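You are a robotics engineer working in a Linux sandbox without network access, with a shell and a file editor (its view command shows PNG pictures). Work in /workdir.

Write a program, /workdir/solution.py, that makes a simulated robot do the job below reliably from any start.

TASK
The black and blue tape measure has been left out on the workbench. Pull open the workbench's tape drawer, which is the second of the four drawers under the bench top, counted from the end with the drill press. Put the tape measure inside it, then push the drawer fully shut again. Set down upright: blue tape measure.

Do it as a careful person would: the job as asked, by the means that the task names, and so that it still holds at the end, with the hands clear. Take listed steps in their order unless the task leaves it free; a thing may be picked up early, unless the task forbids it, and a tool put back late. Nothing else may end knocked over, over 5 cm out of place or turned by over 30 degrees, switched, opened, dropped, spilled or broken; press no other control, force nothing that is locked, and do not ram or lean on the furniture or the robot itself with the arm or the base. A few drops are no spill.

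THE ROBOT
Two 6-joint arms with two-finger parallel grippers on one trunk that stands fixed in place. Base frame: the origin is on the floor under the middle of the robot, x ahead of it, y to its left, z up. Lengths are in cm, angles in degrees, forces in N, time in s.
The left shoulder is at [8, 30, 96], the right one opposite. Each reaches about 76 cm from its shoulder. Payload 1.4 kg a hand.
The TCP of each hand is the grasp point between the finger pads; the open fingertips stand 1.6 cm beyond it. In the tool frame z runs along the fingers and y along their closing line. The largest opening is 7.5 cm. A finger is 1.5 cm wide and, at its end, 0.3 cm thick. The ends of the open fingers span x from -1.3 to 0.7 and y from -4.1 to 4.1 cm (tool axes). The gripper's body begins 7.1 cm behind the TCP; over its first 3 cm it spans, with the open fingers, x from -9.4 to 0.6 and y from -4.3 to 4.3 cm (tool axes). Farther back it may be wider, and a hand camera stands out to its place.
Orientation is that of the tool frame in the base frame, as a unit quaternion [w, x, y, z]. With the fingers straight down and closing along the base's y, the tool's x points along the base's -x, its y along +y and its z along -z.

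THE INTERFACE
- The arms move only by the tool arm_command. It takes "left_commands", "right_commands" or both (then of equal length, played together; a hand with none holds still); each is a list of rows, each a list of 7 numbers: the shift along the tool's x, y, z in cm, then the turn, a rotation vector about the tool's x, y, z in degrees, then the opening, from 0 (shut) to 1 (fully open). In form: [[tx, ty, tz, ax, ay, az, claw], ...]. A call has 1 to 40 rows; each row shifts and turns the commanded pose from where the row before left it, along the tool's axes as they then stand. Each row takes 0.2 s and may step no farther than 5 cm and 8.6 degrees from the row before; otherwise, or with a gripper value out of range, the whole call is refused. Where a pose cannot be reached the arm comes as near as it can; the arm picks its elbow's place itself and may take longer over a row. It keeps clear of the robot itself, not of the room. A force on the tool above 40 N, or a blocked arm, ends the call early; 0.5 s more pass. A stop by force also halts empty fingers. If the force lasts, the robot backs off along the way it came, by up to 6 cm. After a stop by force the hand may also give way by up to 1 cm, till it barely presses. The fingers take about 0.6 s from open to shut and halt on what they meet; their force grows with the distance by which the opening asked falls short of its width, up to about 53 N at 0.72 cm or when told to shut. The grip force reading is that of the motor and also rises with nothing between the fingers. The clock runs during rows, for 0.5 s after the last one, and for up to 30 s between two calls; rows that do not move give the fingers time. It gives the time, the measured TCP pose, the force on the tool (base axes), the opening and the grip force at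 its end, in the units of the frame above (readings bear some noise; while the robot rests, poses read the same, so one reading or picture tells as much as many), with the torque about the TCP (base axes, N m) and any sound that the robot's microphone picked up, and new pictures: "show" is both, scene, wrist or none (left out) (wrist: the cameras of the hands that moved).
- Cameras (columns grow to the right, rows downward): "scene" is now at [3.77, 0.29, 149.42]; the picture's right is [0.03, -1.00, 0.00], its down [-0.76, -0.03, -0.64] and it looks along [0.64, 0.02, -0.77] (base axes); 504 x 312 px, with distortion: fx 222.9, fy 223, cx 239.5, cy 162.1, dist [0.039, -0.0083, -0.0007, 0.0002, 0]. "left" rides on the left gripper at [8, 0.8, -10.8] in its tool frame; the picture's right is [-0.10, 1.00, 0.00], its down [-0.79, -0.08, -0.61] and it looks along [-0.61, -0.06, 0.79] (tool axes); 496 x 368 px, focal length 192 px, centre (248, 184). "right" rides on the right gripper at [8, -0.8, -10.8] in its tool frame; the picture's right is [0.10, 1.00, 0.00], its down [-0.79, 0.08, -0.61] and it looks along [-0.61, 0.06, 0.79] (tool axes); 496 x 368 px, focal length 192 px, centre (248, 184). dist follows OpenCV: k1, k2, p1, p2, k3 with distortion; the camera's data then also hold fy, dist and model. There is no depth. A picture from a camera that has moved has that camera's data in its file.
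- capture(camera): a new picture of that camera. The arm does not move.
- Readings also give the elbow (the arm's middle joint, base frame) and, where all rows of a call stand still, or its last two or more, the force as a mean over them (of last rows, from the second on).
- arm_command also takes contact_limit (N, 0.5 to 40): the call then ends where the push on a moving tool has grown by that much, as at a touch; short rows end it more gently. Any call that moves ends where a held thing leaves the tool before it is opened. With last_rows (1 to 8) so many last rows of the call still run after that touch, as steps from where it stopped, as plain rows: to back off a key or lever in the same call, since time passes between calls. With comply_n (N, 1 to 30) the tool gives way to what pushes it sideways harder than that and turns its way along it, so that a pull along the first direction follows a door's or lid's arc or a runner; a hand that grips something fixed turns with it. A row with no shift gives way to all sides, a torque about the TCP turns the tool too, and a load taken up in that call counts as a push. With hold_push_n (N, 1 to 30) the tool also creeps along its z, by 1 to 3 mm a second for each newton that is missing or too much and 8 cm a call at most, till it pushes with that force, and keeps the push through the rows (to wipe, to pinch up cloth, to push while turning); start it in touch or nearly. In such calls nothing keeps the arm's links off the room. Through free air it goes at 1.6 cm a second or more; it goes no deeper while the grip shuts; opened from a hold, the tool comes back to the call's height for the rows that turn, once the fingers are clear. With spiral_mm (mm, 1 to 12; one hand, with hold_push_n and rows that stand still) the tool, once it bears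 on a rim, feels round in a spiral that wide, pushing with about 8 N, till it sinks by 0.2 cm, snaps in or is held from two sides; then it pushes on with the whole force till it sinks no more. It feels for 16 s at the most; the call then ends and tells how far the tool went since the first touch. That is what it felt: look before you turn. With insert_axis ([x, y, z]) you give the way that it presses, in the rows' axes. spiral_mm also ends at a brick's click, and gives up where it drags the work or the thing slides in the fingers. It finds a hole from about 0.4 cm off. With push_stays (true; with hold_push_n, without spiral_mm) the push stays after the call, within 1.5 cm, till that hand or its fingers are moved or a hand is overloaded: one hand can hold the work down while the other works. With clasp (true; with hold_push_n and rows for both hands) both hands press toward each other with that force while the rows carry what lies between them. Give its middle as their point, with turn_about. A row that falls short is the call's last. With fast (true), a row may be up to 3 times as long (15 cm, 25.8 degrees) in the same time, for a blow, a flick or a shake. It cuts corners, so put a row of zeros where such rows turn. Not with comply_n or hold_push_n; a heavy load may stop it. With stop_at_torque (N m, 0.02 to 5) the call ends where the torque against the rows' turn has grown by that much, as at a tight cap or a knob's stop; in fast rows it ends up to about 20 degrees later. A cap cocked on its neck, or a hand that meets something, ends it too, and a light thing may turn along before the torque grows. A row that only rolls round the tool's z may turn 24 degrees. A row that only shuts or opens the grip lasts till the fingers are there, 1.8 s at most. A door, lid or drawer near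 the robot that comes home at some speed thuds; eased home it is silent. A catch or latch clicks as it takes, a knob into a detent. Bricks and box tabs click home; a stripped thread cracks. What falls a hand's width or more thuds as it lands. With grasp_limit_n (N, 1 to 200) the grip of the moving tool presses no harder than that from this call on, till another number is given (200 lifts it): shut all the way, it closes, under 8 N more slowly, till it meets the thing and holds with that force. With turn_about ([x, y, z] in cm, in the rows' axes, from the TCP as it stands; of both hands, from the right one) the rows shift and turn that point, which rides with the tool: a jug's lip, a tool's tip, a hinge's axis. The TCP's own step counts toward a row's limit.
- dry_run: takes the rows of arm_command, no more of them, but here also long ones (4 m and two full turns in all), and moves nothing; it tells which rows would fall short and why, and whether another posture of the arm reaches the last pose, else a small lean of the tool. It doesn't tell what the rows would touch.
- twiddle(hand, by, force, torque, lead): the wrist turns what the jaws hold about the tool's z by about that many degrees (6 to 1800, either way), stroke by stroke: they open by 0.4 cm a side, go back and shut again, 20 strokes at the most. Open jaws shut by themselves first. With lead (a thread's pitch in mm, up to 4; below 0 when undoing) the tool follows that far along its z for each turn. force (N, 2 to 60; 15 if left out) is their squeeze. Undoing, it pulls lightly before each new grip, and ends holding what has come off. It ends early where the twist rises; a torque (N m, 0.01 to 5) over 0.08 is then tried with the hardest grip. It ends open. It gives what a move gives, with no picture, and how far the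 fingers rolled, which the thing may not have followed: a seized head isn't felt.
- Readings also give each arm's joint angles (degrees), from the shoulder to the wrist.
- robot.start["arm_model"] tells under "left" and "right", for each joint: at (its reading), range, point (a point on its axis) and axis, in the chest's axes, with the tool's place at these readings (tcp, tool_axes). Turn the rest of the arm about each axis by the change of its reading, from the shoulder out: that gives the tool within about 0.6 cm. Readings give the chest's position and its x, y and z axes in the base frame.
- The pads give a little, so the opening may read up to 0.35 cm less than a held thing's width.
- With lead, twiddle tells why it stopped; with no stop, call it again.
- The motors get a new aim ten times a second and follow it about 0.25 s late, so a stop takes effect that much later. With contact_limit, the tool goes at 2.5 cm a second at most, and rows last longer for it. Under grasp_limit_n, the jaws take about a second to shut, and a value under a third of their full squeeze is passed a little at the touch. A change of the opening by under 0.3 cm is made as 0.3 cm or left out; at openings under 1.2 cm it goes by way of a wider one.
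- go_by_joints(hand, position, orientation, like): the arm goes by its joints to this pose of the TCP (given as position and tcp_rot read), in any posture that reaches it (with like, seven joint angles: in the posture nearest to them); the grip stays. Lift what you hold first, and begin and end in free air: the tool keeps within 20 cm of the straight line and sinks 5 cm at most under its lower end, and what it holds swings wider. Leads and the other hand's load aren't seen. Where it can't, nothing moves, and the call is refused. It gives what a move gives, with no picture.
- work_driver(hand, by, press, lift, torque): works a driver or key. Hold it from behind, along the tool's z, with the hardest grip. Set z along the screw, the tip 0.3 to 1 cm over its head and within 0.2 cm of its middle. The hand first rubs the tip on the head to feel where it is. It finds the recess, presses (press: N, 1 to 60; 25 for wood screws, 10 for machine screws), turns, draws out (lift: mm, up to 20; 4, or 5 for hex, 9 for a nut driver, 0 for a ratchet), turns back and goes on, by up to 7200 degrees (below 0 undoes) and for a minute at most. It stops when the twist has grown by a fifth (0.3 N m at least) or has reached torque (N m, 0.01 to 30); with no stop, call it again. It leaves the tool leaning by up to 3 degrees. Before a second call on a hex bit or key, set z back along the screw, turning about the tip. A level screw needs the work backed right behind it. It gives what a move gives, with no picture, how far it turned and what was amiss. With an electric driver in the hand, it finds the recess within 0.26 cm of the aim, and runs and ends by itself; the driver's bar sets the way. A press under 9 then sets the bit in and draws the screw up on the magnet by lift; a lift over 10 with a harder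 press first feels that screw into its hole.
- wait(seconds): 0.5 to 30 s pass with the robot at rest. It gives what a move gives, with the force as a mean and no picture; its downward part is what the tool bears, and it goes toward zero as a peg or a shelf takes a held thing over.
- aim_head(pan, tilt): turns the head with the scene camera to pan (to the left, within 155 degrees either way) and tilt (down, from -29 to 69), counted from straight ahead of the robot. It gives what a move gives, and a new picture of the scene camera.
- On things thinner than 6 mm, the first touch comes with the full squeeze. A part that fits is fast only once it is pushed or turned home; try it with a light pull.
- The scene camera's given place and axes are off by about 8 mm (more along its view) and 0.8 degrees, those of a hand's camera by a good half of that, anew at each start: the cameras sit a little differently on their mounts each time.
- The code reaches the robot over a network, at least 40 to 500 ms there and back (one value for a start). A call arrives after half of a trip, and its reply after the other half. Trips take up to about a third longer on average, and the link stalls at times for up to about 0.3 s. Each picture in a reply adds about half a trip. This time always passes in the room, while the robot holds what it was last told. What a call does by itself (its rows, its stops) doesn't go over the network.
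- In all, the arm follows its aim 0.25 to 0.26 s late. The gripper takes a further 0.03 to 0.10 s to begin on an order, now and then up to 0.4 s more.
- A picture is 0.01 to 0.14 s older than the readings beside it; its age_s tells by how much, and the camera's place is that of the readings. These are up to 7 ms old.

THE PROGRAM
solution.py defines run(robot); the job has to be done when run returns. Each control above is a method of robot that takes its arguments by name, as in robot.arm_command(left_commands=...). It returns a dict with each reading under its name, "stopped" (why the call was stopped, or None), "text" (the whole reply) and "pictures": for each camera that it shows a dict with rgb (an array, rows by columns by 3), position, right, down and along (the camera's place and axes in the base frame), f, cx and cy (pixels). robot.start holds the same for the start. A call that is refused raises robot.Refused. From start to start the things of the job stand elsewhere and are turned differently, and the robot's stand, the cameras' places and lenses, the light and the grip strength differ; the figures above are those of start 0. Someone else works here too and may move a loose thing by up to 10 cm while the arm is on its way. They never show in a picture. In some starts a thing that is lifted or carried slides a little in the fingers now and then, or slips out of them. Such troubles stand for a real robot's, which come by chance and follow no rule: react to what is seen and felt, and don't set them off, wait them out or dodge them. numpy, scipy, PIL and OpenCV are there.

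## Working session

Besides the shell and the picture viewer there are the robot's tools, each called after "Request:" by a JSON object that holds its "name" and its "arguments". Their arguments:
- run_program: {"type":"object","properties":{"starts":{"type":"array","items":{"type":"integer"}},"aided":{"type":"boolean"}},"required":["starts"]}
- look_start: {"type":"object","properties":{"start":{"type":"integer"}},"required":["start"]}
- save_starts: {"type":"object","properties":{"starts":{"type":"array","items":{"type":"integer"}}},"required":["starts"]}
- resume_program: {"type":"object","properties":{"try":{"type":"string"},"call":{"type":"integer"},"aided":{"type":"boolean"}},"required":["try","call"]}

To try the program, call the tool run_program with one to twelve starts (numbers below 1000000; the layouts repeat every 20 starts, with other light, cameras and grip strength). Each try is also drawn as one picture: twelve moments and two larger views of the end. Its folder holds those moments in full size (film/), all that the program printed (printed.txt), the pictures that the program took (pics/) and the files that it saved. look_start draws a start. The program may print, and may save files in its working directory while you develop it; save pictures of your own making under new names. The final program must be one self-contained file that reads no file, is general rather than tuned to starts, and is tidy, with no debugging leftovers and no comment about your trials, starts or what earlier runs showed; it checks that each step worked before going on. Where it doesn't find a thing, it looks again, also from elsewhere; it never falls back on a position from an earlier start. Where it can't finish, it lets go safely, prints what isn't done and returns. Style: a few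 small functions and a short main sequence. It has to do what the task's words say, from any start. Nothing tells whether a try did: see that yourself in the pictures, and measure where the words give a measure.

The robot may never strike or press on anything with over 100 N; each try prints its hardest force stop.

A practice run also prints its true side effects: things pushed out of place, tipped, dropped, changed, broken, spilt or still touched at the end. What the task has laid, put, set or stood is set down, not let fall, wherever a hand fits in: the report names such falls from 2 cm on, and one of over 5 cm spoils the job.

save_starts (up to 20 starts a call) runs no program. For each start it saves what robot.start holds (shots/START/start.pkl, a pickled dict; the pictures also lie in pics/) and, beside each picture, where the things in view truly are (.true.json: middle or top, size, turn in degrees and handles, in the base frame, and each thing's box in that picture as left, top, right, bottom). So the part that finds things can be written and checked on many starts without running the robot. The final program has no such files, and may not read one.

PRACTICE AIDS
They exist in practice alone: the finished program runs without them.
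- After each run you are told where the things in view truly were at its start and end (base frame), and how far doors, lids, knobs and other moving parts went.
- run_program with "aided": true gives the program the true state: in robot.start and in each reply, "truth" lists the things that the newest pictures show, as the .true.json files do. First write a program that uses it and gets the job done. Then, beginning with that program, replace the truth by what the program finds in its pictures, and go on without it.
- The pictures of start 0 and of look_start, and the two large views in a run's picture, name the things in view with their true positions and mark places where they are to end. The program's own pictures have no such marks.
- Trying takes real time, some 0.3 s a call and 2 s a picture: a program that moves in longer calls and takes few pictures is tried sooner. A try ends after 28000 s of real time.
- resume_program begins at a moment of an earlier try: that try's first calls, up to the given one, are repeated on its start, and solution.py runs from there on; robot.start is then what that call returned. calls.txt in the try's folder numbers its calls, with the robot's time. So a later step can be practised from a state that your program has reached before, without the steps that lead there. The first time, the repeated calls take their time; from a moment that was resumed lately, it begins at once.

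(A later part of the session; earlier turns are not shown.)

```bash
cd /workdir; ls; cat build.sh; wc -l src/*; cat src/e_job.py
```

```text
build.sh
dev
pics
runs
shots
solution.py
src
src_v1
src_v2
src_v3
start0
viz
cd /workdir; cat src/a_head.py src/b_arm.py src/c_vision.py src/c_tape.py src/d_plan.py src/e_job.py "$@" > solution.py; python -c "import ast;ast.parse(open('solution.py').read())"; wc -l solution.py
  166 src/a_head.py
  245 src/b_arm.py
  131 src/c_tape.py
  190 src/c_vision.py
  214 src/d_plan.py
  300 src/e_job.py
 1246 total

# ---------------------------------------------------------------- the drawer

def head_view(robot, pan, tilt):
    picture = robot.aim_head(pan=float(pan), tilt=float(tilt))["pictures"]["scene"]
    return Camera(picture, white_balance(robot.start["pictures"]["scene"]))


def bench_view(robot, room, aside=0.0):
    """A picture of the tape drawer and the bench top over it."""
    camera = head_view(robot, bearing(room.bench.p) + aside, 52.0)
    camera.pose = camera.pose.shifted(room.head_error)
    return camera


def see_handle(arm, room, hold, distances):
    """Look for the handle from these distances in turn, till its label shows; gives the hold on it."""
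    arm.gap = HANDLE_GAP
    for distance in distances:
        look = hold.backed(distance) @ Pose([2.5, 0, 0], np.eye(3))
        if norm(look.p - arm.pose.p) > 12.0:
            arm.travel(look, room)
        arm.go(look, pace=2.0, within=1.0)
        handle = find_handle(arm.look(), room)
        if handle is not None:
            return Pose(handle, hold.R)
    raise Trouble("the tape drawer's label does not show")


def find_drawer(robot, arms):
    """The room, and how to work the tape drawer's handle."""
    for pans, tilt in (((-50, 0, 50), 48), ((-80, -25, 25, 80), 40)):
        for guess in bench_guesses([head_view(robot, pan, tilt) for pan in pans])[:3]:
            camera = bench_view(robot, Room(guess))
            room = Room(refine(lambda benches: drawers_seen(camera, benches), guess, [1.2, 1.2, 0, 0, 0, 1], 16)[1])
            try:
                handle = plan_handle(arms, room)
                hold = see_handle(handle.arm, room, handle.hold, (12.0, 9.0, 15.0))
            except Trouble as trouble:
                print(f"{trouble}; looking further")
                park(arms, room)
                continue
            room.head_error = (hold.p - room.bench.p) * [1, 1, 0]
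            room.bench = room.bench.shifted(room.head_error)
            return room, handle._replace(hold=hold)
    raise Trouble("the tape drawer was not found")


def take_handle(arm, room, hold):
    """Close the hand on the handle, which is expected at `hold`; gives where it was seen."""
    for deeper in (0.2, 0.8, 0.0):
        hold = see_handle(arm, room, hold, (6.0, 5.0, BACK_OFF))
        arm.go(hold.backed(3.0), pace=1.5, within=0.4)
        arm.go(hold.backed(-deeper), pace=1.0, within=0.4)
        arm.grip(0.0)
        if 0.6 < arm.opening < 1.6:
            return hold
        leave_handle(arm)
    raise Trouble("the hand missed the handle")


def leave_handle(arm):
    arm.grip(HANDLE_GAP)
    arm.go(arm.pose.backed(BACK_OFF), pace=2.0)


def slide(handle, room, goal):
    """Move the held drawer till it stands out by `goal`, or gently on until it is home if that is 0."""
    arm, start = handle.arm, handle.arm.pose
    sense, distance = np.sign(goal - room.pulled), abs(goal - room.pulled)
    direction = -sense * room.bench.R[:, 1]
    sent = moved = drag = stalls = 0.0
    while not goal or moved < distance - 0.8:
        near = not goal and distance - moved < 2.0
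        step = 0.5 if near else min(distance - moved - (0.0 if goal else 1.2), 7.0)
        aims = drawn(room, start, handle.lean, sense * np.array([sent, sent + step]))
        free = arm.follow(aims[1:], 1.2 if step > 3 else 0.4, start=aims[0], pause=3)
        gain, push = dot(arm.pose.p - start.p, direction) - moved, -dot(arm.force, direction)
        moved, sent = moved + gain, sent + step if free else moved + gain
        if not near:
            drag = push
        elif gain < 0.2:
            stalls += 3 if push > drag + 4.0 else 1
        if not free or arm.opening < 0.5 or stalls >= 3 or sent - moved > 9.0 or moved > distance + 2.0:
            break
    arm.nudge(-0.6 * (sent - moved) * direction)
    room.pulled = max(room.pulled + sense * moved, 0.0)


def work_drawer(handle, room, goal):
    """Slide the drawer out to `goal`, or home if that is 0, and see that it got there; gives the handle as seen."""
    arm = handle.arm
    try:
        for _ in range(3):
            seen = take_handle(arm, room, drawn(room, handle.hold, handle.lean, room.pulled))
            if not room.pulled:
                handle = handle._replace(hold=seen)
            slide(handle, room, goal)
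            leave_handle(arm)
            seen = see_handle(arm, room, drawn(room, handle.hold, handle.lean, room.pulled), (6.0, 5.0, BACK_OFF))
            room.pulled = max(dot(handle.hold.p - seen.p, room.bench.R[:, 1]), 0.0)
            if room.pulled > goal - 4.0 if goal else room.pulled < 0.8:
                return handle
    finally:
        arm.travel(arm.rest, room)
    raise Trouble(f"the drawer stands {room.pulled:.0f} cm out and does not move on")


# ---------------------------------------------------------------- the tape measure

def park(arms, room):
    for arm in arms:
        arm.withdraw(room)


def look_down(arms, room, place):
    """A picture of the place from the nearest hand that can get one, or None."""
    for arm in sorted(arms, key=lambda arm: norm(arm.base - place)):
        look = plan_look(arm, room, place, leaning(bearing(place - arm.base), 25.0))
        if look:
            arm.gap = FULL_OPEN
            arm.travel(look, room)
            camera = arm.look()
            arm.withdraw(room)
            return camera
    return None


def search_with_hands(arms, room):
    """Look down on drawer and bench top from several places; the tape measure's pose, or None."""
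    for place in room.bench.outer([(10, -8, 84), (10, 12, 97), (-10, -8, 84), (-15, 15, 97), (30, 15, 97)]):
        camera = look_down(arms, room, place)
        tape = camera and find_tape(camera, room, near=True)
        if tape:
            return levelled(tape, ground_of(tape))
    return None


def survey(robot, arms, room):
    """Find the tape measure, and map the other loose things."""
    for aside in (0.0, -12.0, 12.0):
        camera = bench_view(robot, room, aside)
        tape = find_tape(camera, room)
        if tape:
            break
    tape = tape or search_with_hands(arms, room)
    if not tape:
        raise Trouble("the tape measure is nowhere to be seen")
    room.loose = loose_things(camera, room, tape)
    return tape


def stowed(tape):
    return upright(tape) and ground_of(tape) == FLOOR_Z


def seen_closely(camera, tape):
    """The tape measure's pose in a hand's picture, and its likeliest pose in the room."""
    evidence, seen = fit_tape(camera, tape.p, ground_of(tape), near=True) if camera else (0.0, None)
    if evidence < TAPE_OK:
        raise Trouble("the hand does not see the tape measure where it was")
    same_place = norm((seen.p - tape.p)[:2]) < 3.2      # the soft arm does not know its own place better
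    return seen, levelled(Pose(tape.p if same_place else seen.p, seen.R), ground_of(tape))


def come_near(arms, room, tape):
    """Plan the move and look closely, anew till the two agree; gives the plan, the planned and the seen pose."""
    for _ in range(4):
        plan = plan_move(arms, room, tape)
        arm, around = plan.arm, room.with_tape(tape)
        look = plan_look(arm, around, tape.p, (tape @ plan.pick).R)
        if not look:
            raise Trouble("the hand cannot get a view of the tape measure")
        park([other for other in arms if other is not arm], around)
        arm.gap = plan.gap
        arm.travel(look, around)
        seen, likely = seen_closely(arm.look(), tape)
        if dot(seen.R[:, 0], tape.R[:, 0]) < 0:
            flip = Pose(np.zeros(3), yawed(180.0))
            tape, plan = tape @ flip, plan._replace(pick=flip @ plan.pick, grip=flip @ plan.grip)
        if norm(likely.p - tape.p) < 1.0 and norm(rotvec(tape.R.T @ seen.R)) < 18.0:
            return plan, tape, seen
        tape = likely
    raise Trouble("the pictures do not agree on the tape measure's pose")


def take_tape(plan, tape):
    """Bring the fingers round the tape measure, looking again on the way, and shut them; gives its pose."""
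    arm = plan.arm
    for stage in range(2):
        if not arm.go(way_in(arm, tape @ plan.pick, plan.gap)[stage], pace=2.0, within=0.3):
            raise Trouble("the hand met something on its way to the tape measure")
        before, tape = tape, track_tape(arm.look(), tape)
        if not tape or norm(tape.p - before.p) > 2.5:
            raise Trouble("the tape measure is no longer where it was seen")
    tool = tape @ plan.pick
    arm.go(way_in(arm, tool, plan.gap)[1], pace=1.0, within=0.2)
    arm.go(tool, pace=0.6)
    short = -tool.inner(arm.pose.p)[2]
    if short > 2.2:
        raise Trouble("a fingertip landed on the tape measure")
    if short > 0.6:
        arm.go(tool, pace=0.6)
    arm.grip(0.0)
    if not (2.8 < arm.opening < 3.7 if upright(tape) else arm.opening > 6.0):
        arm.grip(plan.gap)
        raise Trouble("the hand missed the tape measure")
    return tape


def carry(plan, error):
    """Carry the tape measure to just above its goal; `error` is how far off the plan the hand found it."""
    arm = plan.arm
    fading = np.clip(np.linspace(1.5, -0.5, len(plan.way.p)), 0, 1)
    way = plan.way.shifted(np.outer(fading, error * [1, 1, 0]) + (error[2] + 0.5) * UP)
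    for poses, pace in ((way[:2], 1.0), (way[2:-2], 2.0), (way[-1:].shifted(3.2 * UP), 1.5)):
        poses = arm.eased(poses, 0.0, 1.5)
        arrived = arm.follow(poses, pace)
        if arm.opening < 2.0:
            raise Trouble("the tape measure slipped out of the fingers")
        if not arrived and not arm.go(poses[-1], pace=1.0):
            raise Trouble("the hand met something while it carried the tape measure")


def set_down(arm, gap):
    """Lower what the hand holds in small steps till it stands, ease off and open the fingers."""
    lag = stalls = 0.0
    while arm.gap == 0 and arm.opening > 2.0 and stalls < 2 and arm.pose.p[2] > FLOOR_Z:
        before = arm.pose.p[2]
        arm.nudge(-0.8 * UP, pace=0.4)
        sunk = before - arm.pose.p[2]
        lag, stalls = (lag + 0.8 - sunk, stalls + 1) if sunk < 0.25 else (0.8 - sunk, 0)
    if stalls:
        arm.nudge(0.6 * lag * UP)
    if arm.gap != gap:
        arm.grip(gap)


def move_tape(arms, room, tape):
    """Pick the tape measure up and set it down as planned."""
    plan, tape, seen = come_near(arms, room, tape)
    seen = take_tape(plan, seen)
    try:
        carry(plan, seen.p - tape.p)
    finally:
        set_down(plan.arm, plan.gap)


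def widen_reach(arms, room, handle, tape):
    """Draw a fallen tape measure out from under the bench top, or else let the arms stretch farther."""
    if ground_of(tape) == FLOOR_Z and room.pulled < handle.pull - 2.0:
        work_drawer(handle, room, handle.pull)
    else:
        for arm in arms:
            arm.reserve = 0.0


def stow_tape(robot, arms, room, handle):
    """Move the tape measure till it is seen standing in the drawer; gives its pose as last seen."""
    tape, trouble = survey(robot, arms, room), None
    for _ in range(10):
        try:
            if not upright(tape) or trouble and stowed(tape):
                tape = seen_closely(look_down(arms, room.with_tape(tape), tape.p), tape)[1]
            if stowed(tape):
                break
            move_tape(arms, room, tape)
            trouble = None
        except Trouble as error:
            print(f"{error}; looking again")
            trouble = error
        park(arms, room)
        if isinstance(trouble, OutOfReach):
            widen_reach(arms, room, handle, tape)
        tape = survey(robot, arms, room)
    return tape


# ---------------------------------------------------------------- the job

def run(robot):
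    arms = [Arm(robot, side) for side in ("left", "right")]
    undone = ["open the tape drawer", "put the tape measure in", "shut the drawer", "stand the tape measure upright"]
    try:
        for arm in arms:
            arm.get_ready()
        room, handle = find_drawer(robot, arms)
        handle = work_drawer(handle, room, min(handle.pull, PULL))
        undone.pop(0)
        tape = stow_tape(robot, arms, room, handle)
        if ground_of(tape) != FLOOR_Z:
            raise Trouble("the tape measure is still on the bench top")
        undone.pop(0)
        if upright(tape):
            undone.pop()
        work_drawer(handle, room, 0.0)
        undone.pop(0)
    except (Trouble, robot.Refused) as trouble:
        print(f"Stopped, because {trouble}.")
    print(f"Not done: {', '.join(undone)}." if undone else "Done: the tape measure stands in the shut drawer.")
```

```bash
cd /workdir; cat src/a_head.py src/b_arm.py
```

```text
"""Open the workbench's tape drawer, stand the tape measure in it and shut it again.

Lengths are in cm, angles in degrees.  The bench frame has u along the bench front
towards the drill press, d into the bench and z up; its origin is on the floor under
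the middle of the shut tape drawer's handle.
"""
from collections import namedtuple

import cv2
import numpy as np
from scipy.spatial import cKDTree
from scipy.spatial.transform import Rotation

UP = np.array([0.0, 0.0, 1.0])

# The workbench and its drawers.
TOP_Z, TOP_UNDER_Z, EDGE_D, ENDS_U = 90.0, 85.5, 3.2, (-133.0, 85.5)
WOOD, PITCH = np.array([1.51, 0.94, 0.55]), 47.5
DRAWERS_U = PITCH * np.array([1.0, 0.0, -1.0, -2.0])    # from the drill press end
FRONT_D, FRONT_Z, FRONT_HALF = 3.5, (73.0, 85.2), 23.4
HANDLE_Z, HANDLE_HALF = 79.0, 4.8
LABEL_Z, LABEL_HALF, LABEL_OK = 82.8, np.array([4.0, 0.88]), 0.62
LABEL_STROKES = ([(-2.5, 0.55), (-1.6, 0.55)], [(-2.05, 0.55), (-2.05, -0.7)],
                 [(-1.35, -0.7), (-0.8, 0.7), (-0.25, -0.7)], [(-1.1, -0.25), (-0.5, -0.25)],
                 [(0.25, -0.7), (0.25, 0.55), (0.85, 0.55), (1.05, 0.25), (0.85, -0.05), (0.25, -0.05)],
                 [(2.45, 0.55), (1.6, 0.55), (1.6, -0.55), (2.45, -0.55)], [(1.6, 0.0), (2.35, 0.0)])
FLOOR_Z, INNER_HALF, INNER_D = 75.4, 20.75, 6.4
PULL, FULL_PULL, BACK_OFF, LOOSE_HEIGHT = 27.0, 32.0, 7.0, 4.5

# The tape measure: x towards its mouth, y across it, z up, from the middle of its box.
TAPE_HALF, TAPE_AXLE = np.array([3.6, 1.6, 3.35]), (-0.28, 0.0)
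TAPE_OK = 0.85                                        # least evidence in a picture
TAPE_RESTS = [(0, 0, 0), (90, 0, 0), (-90, 0, 0)]     # turns from upright

# The robot.
CHEST = np.array([[-7.0, 16.0], [-41.5, 41.5], [84.0, 89.0]])
FINGER = np.array([(-7.3, 0, -6), (-3.6, 0.05, -2.24), (-0.55, 0, 1.28), (0.13, 0.5, 1.57), (0.94, 0.46, -1.57),
                   (0.47, 2.07, -4.23), (0.2, 2.8, -5.9)])      # outline from the inner face round the tip
HAND_CAMERA = (8.0, 0.0, -10.8)
FULL_OPEN, TAPE_GAP, HANDLE_GAP = 7.5, 6.0, 4.2


class Trouble(Exception):
    """A step did not work."""


class OutOfReach(Trouble):
    """No hand can take the tape measure where it is."""


# ---------------------------------------------------------------- geometry

def turn(vectors):
    """Rotation matrices of rotation vectors in degrees."""
    flat = np.array(vectors, float).reshape(-1, 3)
    return Rotation.from_rotvec(flat, degrees=True).as_matrix().reshape(np.shape(vectors) + (3,))


def rotvec(matrix):
    return Rotation.from_matrix(np.array(matrix)).as_rotvec(degrees=True)


def yawed(angle):
    return turn(np.multiply.outer(angle, UP))


def bearing(vector):
    return np.degrees(np.arctan2(vector[..., 1], vector[..., 0]))


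def wrapped(angle):
    return (angle + 180.0) % 360.0 - 180.0


def dot(a, b):
    return np.sum(a * b, axis=-1)


def norm(vectors):
    return np.linalg.norm(vectors, axis=-1)


def grid(*axes):
    """All combinations of the given values, as points along the last axis."""
    return np.stack(np.meshgrid(*axes, indexing="ij"), axis=-1).astype(float)


def points(*axes):
    return grid(*axes).reshape(-1, len(axes))


def box_distance(places, box):
    """Distance of places from a box given as low and high bounds; negative inside."""
    out = np.maximum(box[:, 0] - places, places - box[:, 1])
    return norm(np.maximum(out, 0)) + np.minimum(out.max(axis=-1), 0)


class Pose:
    """A place p with axes R, or an array of them."""

    def __init__(self, p, R):
        p, R = np.asarray(p, float), np.asarray(R, float)
        shape = np.broadcast_shapes(p.shape[:-1], R.shape[:-2])
        self.p, self.R = np.broadcast_to(p, shape + (3,)), np.broadcast_to(R, shape + (3, 3))

    def __matmul__(self, other):
        return Pose(self.p + (self.R @ other.p[..., None])[..., 0], self.R @ other.R)

    def __getitem__(self, index):
        return Pose(self.p[index], self.R[index])

    def inverse(self):
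        back = np.swapaxes(self.R, -1, -2)
        return Pose(-(back @ self.p[..., None])[..., 0], back)

    def outer(self, points):
        """Points given in this frame, in the surrounding frame."""
        points = np.asarray(points, float)
        if self.p.ndim == 1:
            return points @ self.R.T + self.p
        return points @ np.swapaxes(self.R, -1, -2) + self.p[..., None, :]

    def inner(self, points):
        return (np.asarray(points, float) - self.p) @ self.R

    def shifted(self, by):
        return Pose(self.p + by, self.R)

    def backed(self, distance):
        """The pose drawn back along its own z."""
        return self.shifted(-np.asarray(distance)[..., None] * self.R[..., 2])


def between(a, b, shares):
    """Poses at these shares of the straight way from a to b."""
    t = shares[:, None]
    return Pose(a.p + t * (b.p - a.p), a.R @ turn(t * rotvec(a.R.T @ b.R)))


def upright(tape):
    return tape.R[2, 2] > 0.8


def height(axes):
    """How high the middle of a resting tape measure with these axes is above its ground."""
    return TAPE_HALF[np.argmax(np.abs(axes[..., 2, :]), axis=-1)]


def levelled(tape, ground):
    """The pose of a seen tape measure, set squarely on its ground."""
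    axis = np.argmax(np.abs(tape.R[2]))
    axes = turn(np.degrees(np.cross(tape.R[:, axis] * np.sign(tape.R[2, axis]), UP))) @ tape.R
    return Pose([*tape.p[:2], ground + height(axes)], axes)


def ground_of(tape):
    return TOP_Z if tape.p[2] > TOP_UNDER_Z else FLOOR_Z


FINGERS_DOWN = np.diag([-1.0, 1.0, -1.0])


def leaning(heading, tilt):
    """Tool axes with the fingers swung up from straight down towards the heading."""
    return yawed(heading) @ turn(np.multiply.outer(tilt, [0.0, -1.0, 0.0])) @ FINGERS_DOWN


# ---------------------------------------------------------------- arms

class Arm:
    """One arm: its kinematics, its newest readings and its moves.

    A posture is (swing, elevations of upper arm, forearm and wrist link, wrist yaw, roll).
    """

    def __init__(self, robot, side):
        self.robot, self.side, self.reading = robot, side, robot.start
        self.gap = robot.start[side + "_opening"]
        model = robot.start["arm_model"][side]
        chest = np.array(robot.start["chest position"])
        base, shoulder, _, elbow, wrist, yaw_point, roll_point = np.array(model["point"]) + chest
        tool = Pose(model["tcp"] + chest, Rotation.from_matrix(np.transpose(model["tool_axes"])).as_matrix())
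        hub = roll_point + tool.R[:, 2] * dot(yaw_point - roll_point, tool.R[:, 2])
        self.base = np.array([base[0], base[1], shoulder[2]])
        self.links = np.linalg.norm([shoulder - self.base, elbow - shoulder, wrist - elbow, hub - wrist], axis=1)
        self.hub = tool.inner(hub)
        joints = [0, 1, 3, 4, 5, 6]
        room = np.array(model["range"])[joints] - np.array(model["at"])[joints, None]
        self.limits = room + self.bends(self.solve(tool)[0])[:, None]
        self.limits[[0, 4, 5]] = np.outer([100.0, *np.ptp(room[4:], axis=1) / 2], [-1, 1])
        outward = np.sign(base[1])
        self.rest = Pose([26.0, 45.0 * outward, 108.0], leaning(40.0 * outward, 22.0))
        self.mount, self.reserve = np.zeros(3), 0.8       # the reserve of reach is given up only in need

    @staticmethod
    def bends(posture):
        swing, upper, fore, wrist, yaw, roll = np.moveaxis(posture, -1, 0)
        return np.stack([swing, -upper, upper - fore, fore - wrist, yaw, roll], axis=-1)

    def solve(self, pose):
        """The posture for a tool pose, and how far the arm could still stretch."""
        offset, upper, fore, wrist = self.links
        hub = pose.p + pose.R @ self.hub - self.base
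        swing = bearing(hub)
        local = np.swapaxes(yawed(swing), -1, -2) @ pose.R
        ahead, aside, above = np.moveaxis(local[..., 2], -1, 0)
        dip, yaw = np.arctan2(above, ahead), np.arcsin(np.clip(aside, -1, 1))
        dip = np.where(dip > np.pi / 2, dip - 2 * np.pi, dip)
        hinge = np.stack([-np.sin(dip), 0 * dip, np.cos(dip)], axis=-1)
        roll = np.arctan2(dot(hinge, local[..., 1]), -dot(hinge, local[..., 0]))
        x = np.hypot(hub[..., 0], hub[..., 1]) - offset - wrist * np.cos(dip)
        z = hub[..., 2] - wrist * np.sin(dip)
        span = np.hypot(x, z)
        rise = np.arccos(np.clip((upper**2 + span**2 - fore**2) / (2 * upper * span), -1, 1))
        drop = np.arccos(np.clip((fore**2 + span**2 - upper**2) / (2 * fore * span), -1, 1))
        chord = np.arctan2(z, x)
        angles = np.degrees([chord + rise, chord - drop, dip, yaw, roll])
        return np.stack([swing, *angles], axis=-1), upper + fore - span

    def unfold(self, posture):
        """The tool pose of a posture, and points along the forearm and wrist."""
        swing, upper, fore, wrist, yaw, roll = np.moveaxis(posture, -1, 0)

        def along(elevation):
            a, e = np.radians(swing), np.radians(elevation)
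            return np.stack([np.cos(a) * np.cos(e), np.sin(a) * np.cos(e), np.sin(e)], axis=-1)

        elbow = self.base + self.links[0] * along(0 * swing) + self.links[1] * along(upper)
        knuckle = elbow + self.links[2] * along(fore)
        hub = knuckle + self.links[3] * along(wrist)
        R = leaning(swing, wrist + 90) @ turn(np.multiply.outer(yaw, [-1.0, 0, 0])) @ yawed(roll)
        points = [elbow, (2 * elbow + knuckle) / 3, (elbow + 2 * knuckle) / 3, knuckle, hub + 6 * along(wrist + 90)]
        return Pose(hub - R @ self.hub, R), np.stack(points, axis=-2)

    def ease(self, pose):
        """Degrees left to the nearest joint limit; a nearly straight elbow, which falsifies forces, counts as one."""
        posture, stretch = self.solve(pose)
        bends = self.bends(posture)
        room = np.minimum(bends - self.limits[:, 0], self.limits[:, 1] - bends)
        return np.minimum(room.min(axis=-1), 8.0 * (stretch - self.reserve))

    def eased(self, pose, swing, draw=0.0):
        """The pose, as far as reach demands, with the fingers swung outwards and drawn in."""
        share = np.linspace(0, 1, 7).reshape((-1,) + (1,) * pose.p.ndim)
        radial = yawed(bearing(pose.p - self.base))
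        options = Pose(pose.p - share * draw * radial[..., 0], turn(-share * swing * radial[..., 1]) @ pose.R)
        best = np.argmax(np.minimum(self.ease(options), 16.0) - share[..., 0], axis=0)
        return options[(best, *np.indices(best.shape))]

    def balls(self, poses, gap):
        """Centres and radii of balls that cover hand and forearm at these tool poses."""
        hand, forearm = hand_balls(gap), self.unfold(self.solve(poses)[0])[1]
        centres = np.concatenate([poses.outer(hand[:, :3]), forearm], axis=-2)
        return centres, np.concatenate([hand[:, 3], np.full(forearm.shape[-2], 4.0)])

    @property
    def pose(self):
        w, x, y, z = self.reading[self.side + "_tcp_rot"]
        return Pose(self.reading[self.side + "_position"], Rotation.from_quat([x, y, z, w]).as_matrix())

    @property
    def opening(self):
        return self.reading[self.side + "_opening"]

    @property
    def force(self):
        return np.array(self.reading.get(self.side + "_mean force", self.reading[self.side + "_contact_force"]))

    def send(self, steps):
        """Play steps (shift and turn); tells whether all of them ran."""
        rows = [[*map(float, step), min(1.0, self.gap / FULL_OPEN)] for step in steps]
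        for first in range(0, len(rows), 40):
            self.reading = self.robot.arm_command(**{self.side + "_commands": rows[first:first + 40]})
            if self.reading["stopped"]:
                print(f"{self.side} arm stopped: {self.reading['stopped']}")
                return False
        return True

    def follow(self, poses, pace=3.0, start=None, pause=0):
        """Move through the poses, by at most `pace` cm a row; the steps count from `start` or the measured pose."""
        steps, last = [], start or self.pose
        for goal in poses:
            whole = last.inverse() @ goal
            count = max(np.linalg.norm(whole.p) / pace, np.linalg.norm(rotvec(whole.R)) / min(8.0, 4 * pace))
            for pose in between(last, goal, np.linspace(0, 1, int(count) + 2)[1:]):
                step = last.inverse() @ pose
                steps.append([*step.p, *rotvec(step.R)])
                last = pose
        return self.send(steps + [np.zeros(6)] * pause)

    def go(self, goal, pace=3.0, within=None):
        """Move straight to the goal; with `within`, make up for the soft joints' lag."""
        arrived = self.follow([goal], pace)
        for _ in range(3 if within else 0):
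            if not arrived or np.linalg.norm(goal.p - self.pose.p) < within:
                break
            arrived = self.follow([goal], 1.0)
        return arrived

    def nudge(self, shift, pace=1.0):
        """Shift the arm's aim and let it come to rest."""
        return self.follow([self.pose.shifted(shift)], pace, pause=3)

    def grip(self, gap):
        self.gap = gap
        self.follow([], pause=3)

    def look(self):
        """A new picture from the hand, with the fingers masked out."""
        camera = Camera(self.robot.capture(camera=self.side)["pictures"][self.side])
        camera.pose = camera.pose.shifted(self.pose.R @ self.mount)
        camera.hide(camera.project(self.pose.outer(finger_outline(self.opening))), 2)
        return camera

    def get_ready(self):
        """Rise to the rest pose, and learn from the open fingers where the hand's camera sits."""
        views = [(self.pose, Camera(self.robot.start["pictures"][self.side]))]
        self.gap = FULL_OPEN
        self.follow([self.eased(self.pose.shifted(13.0 * UP), 20.0), self.rest])
        camera = self.look()
        views.append((self.pose, camera))
        for tool, camera in views:
            camera.pose = tool.inverse() @ camera.pose
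        self.mount = mount_error([camera for _, camera in views])

    def travel(self, goal, room, retries=2):
        """Swing to the goal through free air, drawing the arm in on the way if need be."""
        t = np.linspace(0, 1, 25)[:, None]
        start, end = self.solve(self.pose)[0], self.solve(goal)[0]
        direct = start + t * (end - start)
        inward = (self.solve(self.rest)[0] - direct) * [0, 1, 1, 1, 0, 0] * np.sin(np.pi * t)
        ways = self.unfold(direct + np.linspace(0, 1, 6)[:, None, None] * inward)[0]
        clear = np.minimum(room.clearance(self, ways, max(self.gap, self.opening)), 4.0)
        best = np.argmax(clear.mean(axis=1) + clear.min(axis=1) - 0.02 * np.arange(6))
        if clear[best].min() < min(0.5, clear[best, 0], clear[best, -1]) - 0.2:
            raise Trouble(f"the {self.side} arm has no free way")
        stride = int(np.clip(60 / np.abs(end - start).max().clip(1), 1, 6))
        arrived = self.follow([*ways[best][stride:-1:stride], goal])
        if not arrived and retries and self.ease(self.pose) < 10.0:
            self.go(self.eased(self.pose, 10.0, 3.0), pace=1.0)
            self.travel(goal, room, retries - 1)
        if norm(self.pose.p - goal.p) > 4.0:
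            raise Trouble(f"the {self.side} arm did not get to its goal")

    def withdraw(self, room):
        """Draw the open fingers up and back from what is between them, and go to rest."""
        for _ in range(4):
            if self.pose.p[2] > TOP_Z + 11:
                break
            back = -self.pose.R[:, 2]
            directions = np.array([UP, (2 * UP + back) / 3, (UP + 2 * back) / 3, back])
            ways = self.eased(self.pose.shifted(np.linspace(2, 10, 5)[:, None, None] * directions), 12.0, 2.5)
            clear = np.minimum(room.clearance(self, ways, self.gap), 3.0)
            self.follow(ways[:, np.argmax(clear.min(axis=0) + clear.mean(axis=0) + directions[:, 2])], pace=2.1)
        if norm(self.pose.p - self.rest.p) > 4.0:
            self.travel(self.rest, room)


def hand_balls(gap):
    """Balls (x, y, z, radius; tool frame) that cover the hand."""
    balls = [(7.5, 0, -10.8, 1.8), (3.5, 0, -10.8, 1.0)] + [(-4.4, 0, z, 3.0) for z in (-10, -14, -17)]
    for side in (-1, 1):
        balls += [(0, side * (gap / 2 + 0.2), 1.1, 0.5), (-0.6, side * (gap / 2 + 0.5), -1.2, 1.3)]
        balls += [(x, side * (gap / 2 + 1.2), -5.2, 1.4) for x in (-0.5, -3, -5.5, -8.3)]
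        balls += [(x, side * 3.0, -7.5, 1.6) for x in (-0.8, -4.4, -8)]
    return np.array(balls, float)


class Room:
    """What the arms must keep clear of: the bench, the drawer and loose things."""

    def __init__(self, bench, pulled=0.0, loose=()):
        self.bench, self.pulled, self.loose = bench, pulled, loose      # loose: (footprints, their top)
        self.head_error = np.zeros(3)

    def with_tape(self, tape):
        outline = self.bench.inner(tape.outer(points([-3, -1, 1, 3], [-1.5, 1.5], [-3, -1, 1, 3])))
        return Room(self.bench, self.pulled, [*self.loose, (cKDTree(outline[:, :2]), outline[:, 2].max() + 0.5)])

    def boxes(self):
        front, (low, rim) = FRONT_D - self.pulled, FRONT_Z
        boxes = [(*ENDS_U, EDGE_D, 80, TOP_UNDER_Z, TOP_Z),
                 (ENDS_U[0], -INNER_HALF, FRONT_D, 80, low, TOP_Z),   # the other drawers
                 (INNER_HALF, ENDS_U[1], FRONT_D, 80, low, TOP_Z),
                 (*ENDS_U, 38, 80, TOP_Z, 150),                       # appliances along the wall
                 (PITCH, ENDS_U[1], 18, 80, TOP_Z, 170),              # drill press
                 (-FRONT_HALF, FRONT_HALF, front, 80, low, FLOOR_Z),
                 (-FRONT_HALF, FRONT_HALF, front, INNER_D - self.pulled, low, rim),
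                 (-FRONT_HALF + 1, -INNER_HALF, front, INNER_D, low, rim),
                 (INNER_HALF, FRONT_HALF - 1, front, INNER_D, low, rim)]
        return np.array(boxes).reshape(-1, 3, 2)

    def distance(self, places):
        local = self.bench.inner(places)
        least = np.min([box_distance(local, box) for box in self.boxes()], axis=0)
        for footprints, top in self.loose:
            above = np.maximum(local[..., 2] - top, 0)
            near = above < np.minimum(least, 10.0)
            flat = footprints.query(local[near][:, :2], distance_upper_bound=10.0)[0]
            least[near] = np.minimum(least[near], np.hypot(flat, above[near]))
        return least

    def open_view(self, tools, target):
        """How far the furniture keeps from the line of sight between the hand's camera and the target, up to 4."""
        line = target + np.linspace(0.25, 0.85, 5)[:, None] * (tools.outer([HAND_CAMERA]) - target)
        return Room(self.bench, self.pulled).distance(line).min(axis=-1).clip(None, 4.0)

    def clearance(self, arm, poses, gap):
        """Least distance of the hand and forearm from anything, for each tool pose."""
        centres, radii = arm.balls(poses, gap)
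        return (np.minimum(self.distance(centres), box_distance(centres, CHEST)) - radii).min(axis=-1)
```

```bash
cd /workdir; cat src/d_plan.py; cat dev/tip.py; cat dev/trace.py
```

```text
# ---------------------------------------------------------------- planning

Handle = namedtuple("Handle", "arm hold lean pull")
Plan = namedtuple("Plan", "score arm gap pick grip way")


def drawn(room, hold, lean, distance):
    """A hold on the handle with the drawer that much farther out; it steepens by `lean` degrees a cm."""
    along, inward, _ = room.bench.R.T
    return Pose(hold.p - np.multiply.outer(distance, inward), turn(np.multiply.outer(-lean * distance, along)) @ hold.R)


def plan_handle(arms, room):
    """The arm for the drawer, its hold on the shut drawer's handle, its lean on the way, and how far it can pull."""
    bench = room.bench
    corners = bench.outer([[-FRONT_HALF, FRONT_D, 0], [FRONT_HALF, FRONT_D, 0]])
    pulls = np.linspace(0, min(FULL_PULL, (corners[:, 0].min() - CHEST[0, 1] - 3.5) / max(bench.R[0, 1], 0.1)), 33)
    tilt, roll, lean = points(np.arange(25, 61, 5), [-90, 90], [0, 0.2, 0.4, 0.6]).T
    holds = bench @ Pose([0, 0, HANDLE_Z], leaning(90.0, tilt) @ yawed(roll))
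    along = drawn(room, holds[:, None], lean[:, None], pulls)
    options = []
    for arm in arms:
        free = tilt[:, None] - np.outer(lean, pulls) > 22.0
        for poses in (along, along.shifted(-3.0 * bench.R[:, 1]), along.backed(BACK_OFF)):
            centres, radii = arm.balls(poses, HANDLE_GAP)
            free &= (arm.ease(poses) > 3.0) & ((box_distance(centres, CHEST) - radii).min(axis=-1) > 1.5)
        count = np.cumprod(free, axis=1).sum(axis=1)
        spare_reach = np.minimum(arm.solve(holds)[1], 7.0)      # the soft arm aims well ahead when it pushes
        score = count + 2.0 * spare_reach + 0.1 * tilt - 4.0 * lean + 0.2 * np.minimum(arm.ease(along).min(axis=1), 15.0)
        options += [(score[i], Handle(arm, holds[i], lean[i], pulls[count[i] - 1])) for i in np.flatnonzero(count > 15)]
    if not options:
        raise Trouble("the drawer's handle is out of reach")
    return max(options, key=lambda option: option[0])[1]


def plan_look(arm, room, target, like):
    """A tool pose with axes near `like` from which the hand's camera sees the target from above, or None."""
    turns = points(*[np.arange(-48, 49, 12)] * 3)
    looks = Pose(target, turn(turns) @ like)[:, None].backed(np.array([10.0, 13.0, 17.0]))
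    sight = looks.outer([HAND_CAMERA])[..., 0, :] - target
    ease = arm.ease(looks)
    score = 0.1 * np.minimum(ease, 15) + 3 * np.minimum(sight[..., 2] / norm(sight), 0.7) - 0.025 * norm(turns)[:, None]
    score += 1.5 * room.open_view(looks, target) - [0.0, 0.2, 0.6]
    usable = (ease > 4) & (score > np.median(score))
    clear = room.clearance(arm, looks[usable], FULL_OPEN)
    if not (clear > 1.5).any():
        return None
    return looks[usable][np.argmax(score[usable] + np.minimum(clear, 3.5) - 99 * (clear <= 1.5))]


def resting_axes(tape):
    """Axes in the tape measure's frame with z up; where it lies, x points from its round top to its base."""
    if upright(tape):
        return np.eye(3)
    side = np.sign(tape.R[2, 1])
    return np.transpose([-UP, [-side, 0, 0], [0, side, 0]])


def tape_grips(tape):
    """Grips in the tape measure's frame: across its flat sides if it stands, else across its rim.

    Gives the tool poses once the fingers have shut, slightly askew poses to come in
    with (shutting squares the tape measure up), and a drawback for each of those.
    """
    axes = resting_axes(tape)
    if upright(tape):
        heading, tilt, level = points([0, 180], np.arange(-28, 66, 4), [0.6, 1.6]).T
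        skews = points([-8, -4, 0, 4, 8], [0], [-24, -12, 0, 12, 24])
        drawback = 0.02 * np.abs(tilt - 24) + 0.04 * np.maximum(tilt - 44, 0) + 0.4 * level
    else:
        heading, tilt, level = points([0, 90, 180, 270], np.arange(-32, 57, 4), [0.6]).T
        skews = points([-8, 0, 8], [-8, 0, 8], [-15, 0, 15])
        drawback = 0.01 * np.abs(tilt - 15) + 0.5 * (heading % 180 > 0)
    held = Pose(np.outer(level, axes[:, 2]), axes @ leaning(heading, tilt))
    askew = Pose(held.p[:, None], turn(skews @ axes.T) @ held.R[:, None])
    return held, askew, drawback[:, None] + np.abs(skews) @ [0.06, 0.06, 0.05] + (norm(skews) > 20)


def way_in(arm, tool, gap):
    """The two tool poses from which the hand looks on its way in to a grip."""
    far, near = (6.0, 2.5) if gap == TAPE_GAP else (7.5, 4.5)
    return arm.eased(tool.backed(far), 12.0), arm.eased(tool.backed(near), 4.0)


def rate_picks(arm, room, tools, gap):
    """How well the arm can come in to each tool pose and lift from it; -99 where it cannot."""
    poses = [*way_in(arm, tools, gap), arm.eased(tools.shifted(2.5 * UP), 6.0, 2.0)]
    ease = np.min([arm.ease(tools), *(arm.ease(pose) + 4 for pose in poses)], axis=0)
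    usable, clear = ease > 4.0, np.zeros(ease.shape)
    leeway = UP * (gap == FULL_OPEN)        # the fingertips may graze the ground beside a lying tape measure
    for things, least in ((Room(room.bench, room.pulled), 0.5), (room, -1.2)):
        clear[usable] = np.min([things.clearance(arm, pose[usable].shifted(leeway), gap) for pose in (tools, *poses)], axis=0)
        usable &= clear > least
    return np.where(usable, 0.1 * np.minimum(ease, 18.0) + np.minimum(clear, 2.2), -99.0)


def spots(room, u, d, ground, axes):
    """Poses of the tape measure resting with these axes up, over a grid of the bench frame and at all
    headings, and how far each keeps from other things."""
    u, d, heading = points(u, d, np.arange(-180, 180, 15)).T
    tapes = room.bench @ Pose(np.column_stack([u, d, 0 * u + ground + height(axes.T)]), yawed(heading) @ axes.T)
    outline = tapes.outer(points([-3.4, 0, 3.4], [-1.5, 1.5], [-3, 3]))
    u, d, _ = np.moveaxis(room.bench.inner(outline), -1, 0)
    if ground == TOP_Z:
        clear = d - EDGE_D
    else:
        clear = np.min([INNER_HALF - np.abs(u), d - INNER_D + room.pulled, EDGE_D - 1 - d], axis=0)
    for footprints, _ in room.loose:
        clear = np.minimum(clear, footprints.query(np.stack([u, d], axis=-1), distance_upper_bound=5.0)[0])
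    return tapes, clear.min(axis=-1)


def drawer_goals(room):
    """Upright poses on free spots of the drawer's floor, and their worth."""
    goals, clear = spots(room, np.arange(-16, 17, 2.0), np.arange(INNER_D + 5 - room.pulled, 0, 2.0), FLOOR_Z, np.eye(3))
    return goals[clear > 2.0], np.minimum(clear, 4.5)[clear > 2.0]


def bench_goals(room, arm, tape, axes):
    """Poses on free spots of the bench top from which the arm can take the tape measure better, and their worth."""
    goals, clear = spots(room, np.arange(-30, 31, 3.0), np.arange(EDGE_D + 6, 25, 3.0), TOP_Z, axes)
    next_grips = leaning(np.array([[0.0], [180.0]]), 32.0) if axes[2, 2] else leaning(np.zeros((1, 1)), 48.0)
    tools = goals @ Pose(axes[:, 2], axes @ next_grips)
    ease = arm.ease(tools)
    ease[ease > 8] *= room.clearance(arm, tools[ease > 8].shifted(UP), FULL_OPEN) > 1.0
    worth = np.minimum(clear, 5.0) + 0.1 * np.minimum(ease.max(axis=0), 15.0) - 0.08 * norm(goals.p - tape.p)
    usable = (clear > 2.5) & (ease.max(axis=0) > 8.0)
    return goals[usable], worth[usable]


def carry_way(arm, room, grip, gap, tape, goal):
    """Tool poses that lift the tape measure, carry it low over bench and drawer and lower it to the goal, or None."""
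    for lift in (2.5, 6.5):
        level = TOP_Z + TAPE_HALF[2] + lift
        start, end = (pose.shifted((level - pose.p[2]) * UP) for pose in (tape, goal))
        parts = [between(a, b, np.linspace(0, 1, count)[1:])
                 for a, b, count in ((tape, start, 3 + 3 * (level > tape.p[2] + 10)), (start, end, 9), (end, goal, 5))]
        u, d, z = room.bench.inner(np.vstack([part.p for part in parts])).T
        u = np.where(d < EDGE_D + 3, np.clip(u, 3 - INNER_HALF, INNER_HALF - 3), u)
        if ground_of(tape) == FLOOR_Z:
            d[:5] = np.minimum(d[:5], EDGE_D - 5.5)
        way = Pose(room.bench.outer(np.column_stack([u, d, z])), np.vstack([part.R for part in parts]))
        tools = arm.eased(way @ grip, 10.0, 2.5)
        over = way.outer(points([-3.4, 3.4], [-1.5, 1.5], [-3.3, 3.3]))[len(parts[0].p):-4]
        if arm.ease(tools).min() > 4.0 and room.clearance(arm, tools[1:-1], gap).min() > 0.7:
            if lift > 3 or room.distance(over).min() > 1.5:
                return Pose(np.vstack([tools.p[:-1], (goal @ grip).p]), np.vstack([tools.R[:-1], [(goal @ grip).R]]))
    return None


def plan_set_down(arm, room, grip, gap, tape, goals, worth):
    """The score of the best goal that the arm can bring the tape measure to with this grip, and the way there."""
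    tools = goals @ grip
    ease = arm.ease(tools)
    usable = np.flatnonzero((ease > 4.0) & (tools.R[:, 2, 2] < -0.3))
    if not len(usable):
        return None
    raised = 0.0 if upright(goals[0]) else 2.0
    clear = room.clearance(arm, tools[usable].shifted(raised * UP), gap)
    usable, clear = usable[clear > 1.2], clear[clear > 1.2]
    clear = np.minimum(room.clearance(arm, tools[usable].shifted(3 * UP), gap), clear + 3)
    twist = np.degrees(np.arccos(np.clip((np.sum(goals.R[usable] * tape.R, axis=(1, 2)) - 1) / 2, -1, 1)))
    score = worth[usable] + np.minimum(clear, 4.5) + 0.08 * np.minimum(ease[usable], 15.0) - 0.005 * twist
    for index in np.argsort(-score)[:40:3]:
        way = carry_way(arm, room, grip, gap, tape, goals[usable[index]])
        if way:
            return score[index], way
    return None


def plan_move(arms, room, tape):
    """A grip and a way to stand the tape measure in the drawer or, failing that, to a handier pose on the bench."""
    held, askew, drawback = tape_grips(tape)
    gap = TAPE_GAP if upright(tape) else FULL_OPEN
    view = room.open_view((tape @ askew).backed(5.0), tape.p) - 4.0
    ratings = [(arm, rate_picks(arm, room, tape @ askew, gap) + 0.7 * view - drawback) for arm in arms]
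    aims = (lambda arm: drawer_goals(room), lambda arm: bench_goals(room, arm, tape, np.eye(3)),
            lambda arm: bench_goals(room, arm, tape, resting_axes(tape)))
    for aim in aims:
        plans = []
        for arm, table in ratings:
            rating, skew = table.max(axis=1), table.argmax(axis=1)
            goals, found = aim(arm), len(plans)
            for i in np.argsort(-rating)[:np.sum(rating > -50)]:
                squared = tape @ askew[i, skew[i]] @ held[i].inverse()
                best = plan_set_down(arm, room, held[i], gap, squared, *goals)
                if best:
                    plans.append(Plan(best[0] + 2 * rating[i], arm, gap, askew[i, skew[i]], held[i], best[1]))
                if len(plans) == found + 10:
                    break
        if plans:
            return max(plans, key=lambda plan: plan.score)
    raise OutOfReach("the tape measure cannot be reached")


def plan_drag(arms, room, tape):
    """An arm, its pose with shut fingertips on the lying tape measure, and a shift into the open; or None."""
    shifts = room.bench.outer(points(np.arange(-12, 13, 2.0), [-12, -10, -8], [tape.p[2]])) - tape.p
    track = tape.p + 3.0 * UP + np.linspace(0.4, 1, 5)[:, None, None] * shifts
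    shift = shifts[np.argmax(room.distance(track).mean(axis=0) - 0.05 * norm(shifts))]
    if norm(shift) < 3.0:
        return None
    heading, tilt, roll = points(np.arange(0, 360, 10), np.arange(10, 61, 5), np.arange(-90, 91, 30)).T
    touches = Pose(tape.p + TAPE_HALF[1] * UP + 1.5 * shift / norm(shift), leaning(heading, tilt) @ yawed(roll)).backed(1.6)
    poses = touches.backed(9.0), touches.backed(3.0), touches, touches.shifted(shift / 2), touches.shifted(shift)
    options = []
    for arm in arms:
        ease = np.min([arm.ease(pose) for pose in poses], axis=0)
        usable = np.flatnonzero(ease > 4.0)
        clear = np.min([Room(room.bench, room.pulled).clearance(arm, pose[usable], 0.0) for pose in poses], axis=0)
        score = np.minimum(clear, 2.5) + 0.08 * np.minimum(ease[usable], 15.0) - 0.01 * tilt[usable]
        options += [(value, arm, touches[i], shift) for value, i in zip(score[clear > 0.8], usable[clear > 0.8])]
    return max(options, key=lambda option: option[0])[1:] if options else None

# ---- development harness (aided runs only): the first carry ends with the tape measure on its side
_carry=carry; _N=[0]; _rng=np.random.default_rng()
def carry(plan,error):
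    _N[0]+=1
    if _N[0]>1: return _carry(plan,error)
    arm=plan.arm; room=_T['room']; G=plan.way[-1]@plan.grip.inverse(); top=False
    arm.follow(plan.way[:2],1.0); S=arm.pose@plan.grip.inverse(); O=None
    for z in ([95.5,97] if top else [89,91,93]):
        for k in range(300):
            p=S.p if top else room.bench.outer([_rng.uniform(10,15),_rng.uniform(-7,-2),0])
            o=Pose([*p[:2],z+error[2]],yawed(_rng.uniform(-180,180))@G.R@turn([_rng.choice([-1,1])*_rng.uniform(70,90),0,0]))@plan.grip
            if arm.ease(o)>5 and room.clearance(arm,o.shifted(np.outer([0,3,6],UP)),7.5).min()>1.5 and arm.ease(o.shifted((99-z)*UP))>2: O=o; break
        if O: break
    if O: arm.go(O.shifted((99-z)*UP),pace=2); arm.go(O,pace=1.5,within=.8)
    arm.grip(7.5); arm.go(arm.pose.backed(4.0)); print('TIPPED',z,bool(O))
_sv=survey
def survey(robot,arms,room):
    r=_sv(robot,arms,room); t=next((t for t in LOG[-1]['truth'] or [] if t['name']=='tape measure'),None)
    if t: print('  true',t['centre'],t['yaw'],t['tilt'])
    return r
_wd=work_drawer
def work_drawer(h,room,goal):
    print("DRAWER",goal); return _wd(h,room,goal) if goal else h

# ---- development tracing
import pickle, time
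LOG=[]; CALLS=[]; _T={}
def _v(x): return np.array2string(np.asarray(x),precision=1,suppress_small=True,separator=',').replace(' ','')
def _wrap(name,fmt):
    f=globals()[name]
    def g(*a,**k):
        r=f(*a,**k); m=fmt(r,*a,**k)
        if m: print(m)
        return r
    globals()[name]=g
def _d(T):
    if T is None: return 'None'
    k=np.argmax(np.abs(T.R[2])); return '%s %s%s y%.0f'%(_v(T.p),'+' if T.R[2,k]>0 else '-','xyz'[k],bearing(T.R[:,0]))
_look=Arm.look
class _Rb:
    def __init__(s,r): s.r=r
    def __getattr__(s,k): return getattr(s.r,k)
    def arm_command(s,**k):
        r=s.r.arm_command(**k); side='left' if 'left_commands' in k else 'right'
        CALLS.append(dict(side=side,rows=k[side+'_commands'],by=[f.name for f in __import__('traceback').extract_stack()[-6:-1]],**{n:v for n,v in r.items() if n not in('pictures',)})); return r
    def capture(s,**k): _T['cap']=s.r.capture(**k); return _T['cap']
def _l(self):
    c=_look(self); r=_T['cap']; LOG.append(dict(tag='hand',cam=self.side,pic=r['pictures'][self.side],truth=r.get('truth'),tool=(self.pose.p.copy(),self.pose.R.copy()),gap=self.opening,mount=self.mount)); return c
Arm.look=_l
def head_view(robot,pan,tilt):
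    r=robot.aim_head(pan=float(pan),tilt=float(tilt)); LOG.append(dict(tag='head',cam='scene',pic=r['pictures']['scene'],truth=r.get('truth'))); return Camera(r['pictures']['scene'],white_balance(robot.start['pictures']['scene']))
_ev=TapeView.evidence
def _e(self,t): _T['e']=_ev(self,t); return _T['e']
TapeView.evidence=_e
def _note(T): LOG[-1]['est']=None if T is None else (T.p.copy(),T.R.copy())
_wrap('find_handle',lambda r,c,room:'H None' if r is None else None)
_wrap('survey',lambda r,robot,arms,room:(_T.update(room=room),_note(r),LOG[-1].update(room=(room.bench.p,room.bench.R,room.pulled,room.head_error,[(t.data,z) for t,z in room.loose])),'S '+_d(r)+' b'+_v(room.bench.inner(r.p)))[-1])
_wrap('fit_tape',lambda r,c,place,ground,near:(_note(r[1]),'F %.2f '%r[0]+_d(r[1]))[-1] if near else None)
_wrap('track_tape',lambda r,c,t:(_note(r),'T %.2f '%_T['e']+('None' if r is None else _v(r.p-t.p)))[-1])
_wrap('plan_move',lambda p,arms,room,t:'P %s %.1f tilt%.0f goal %s b%s'%(p.arm.side,p.score,np.degrees(np.arccos(-(t@p.pick).R[2,2])),_d(p.way[-1]@p.grip.inverse()),_v(room.bench.inner((p.way[-1]@p.grip.inverse()).p))))
_wrap('slide',lambda r,h,room,goal:None)
_wrap('take_tape',lambda r,plan,t:'grip %.2f'%plan.arm.opening)
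_wrap('set_down',lambda r,arm,gap:'down '+_v(arm.pose.p))
_run=run
def run(robot):
    try: _run(_Rb(robot))
    finally: pickle.dump(dict(log=LOG,calls=CALLS),open('log.pkl','wb'))
```

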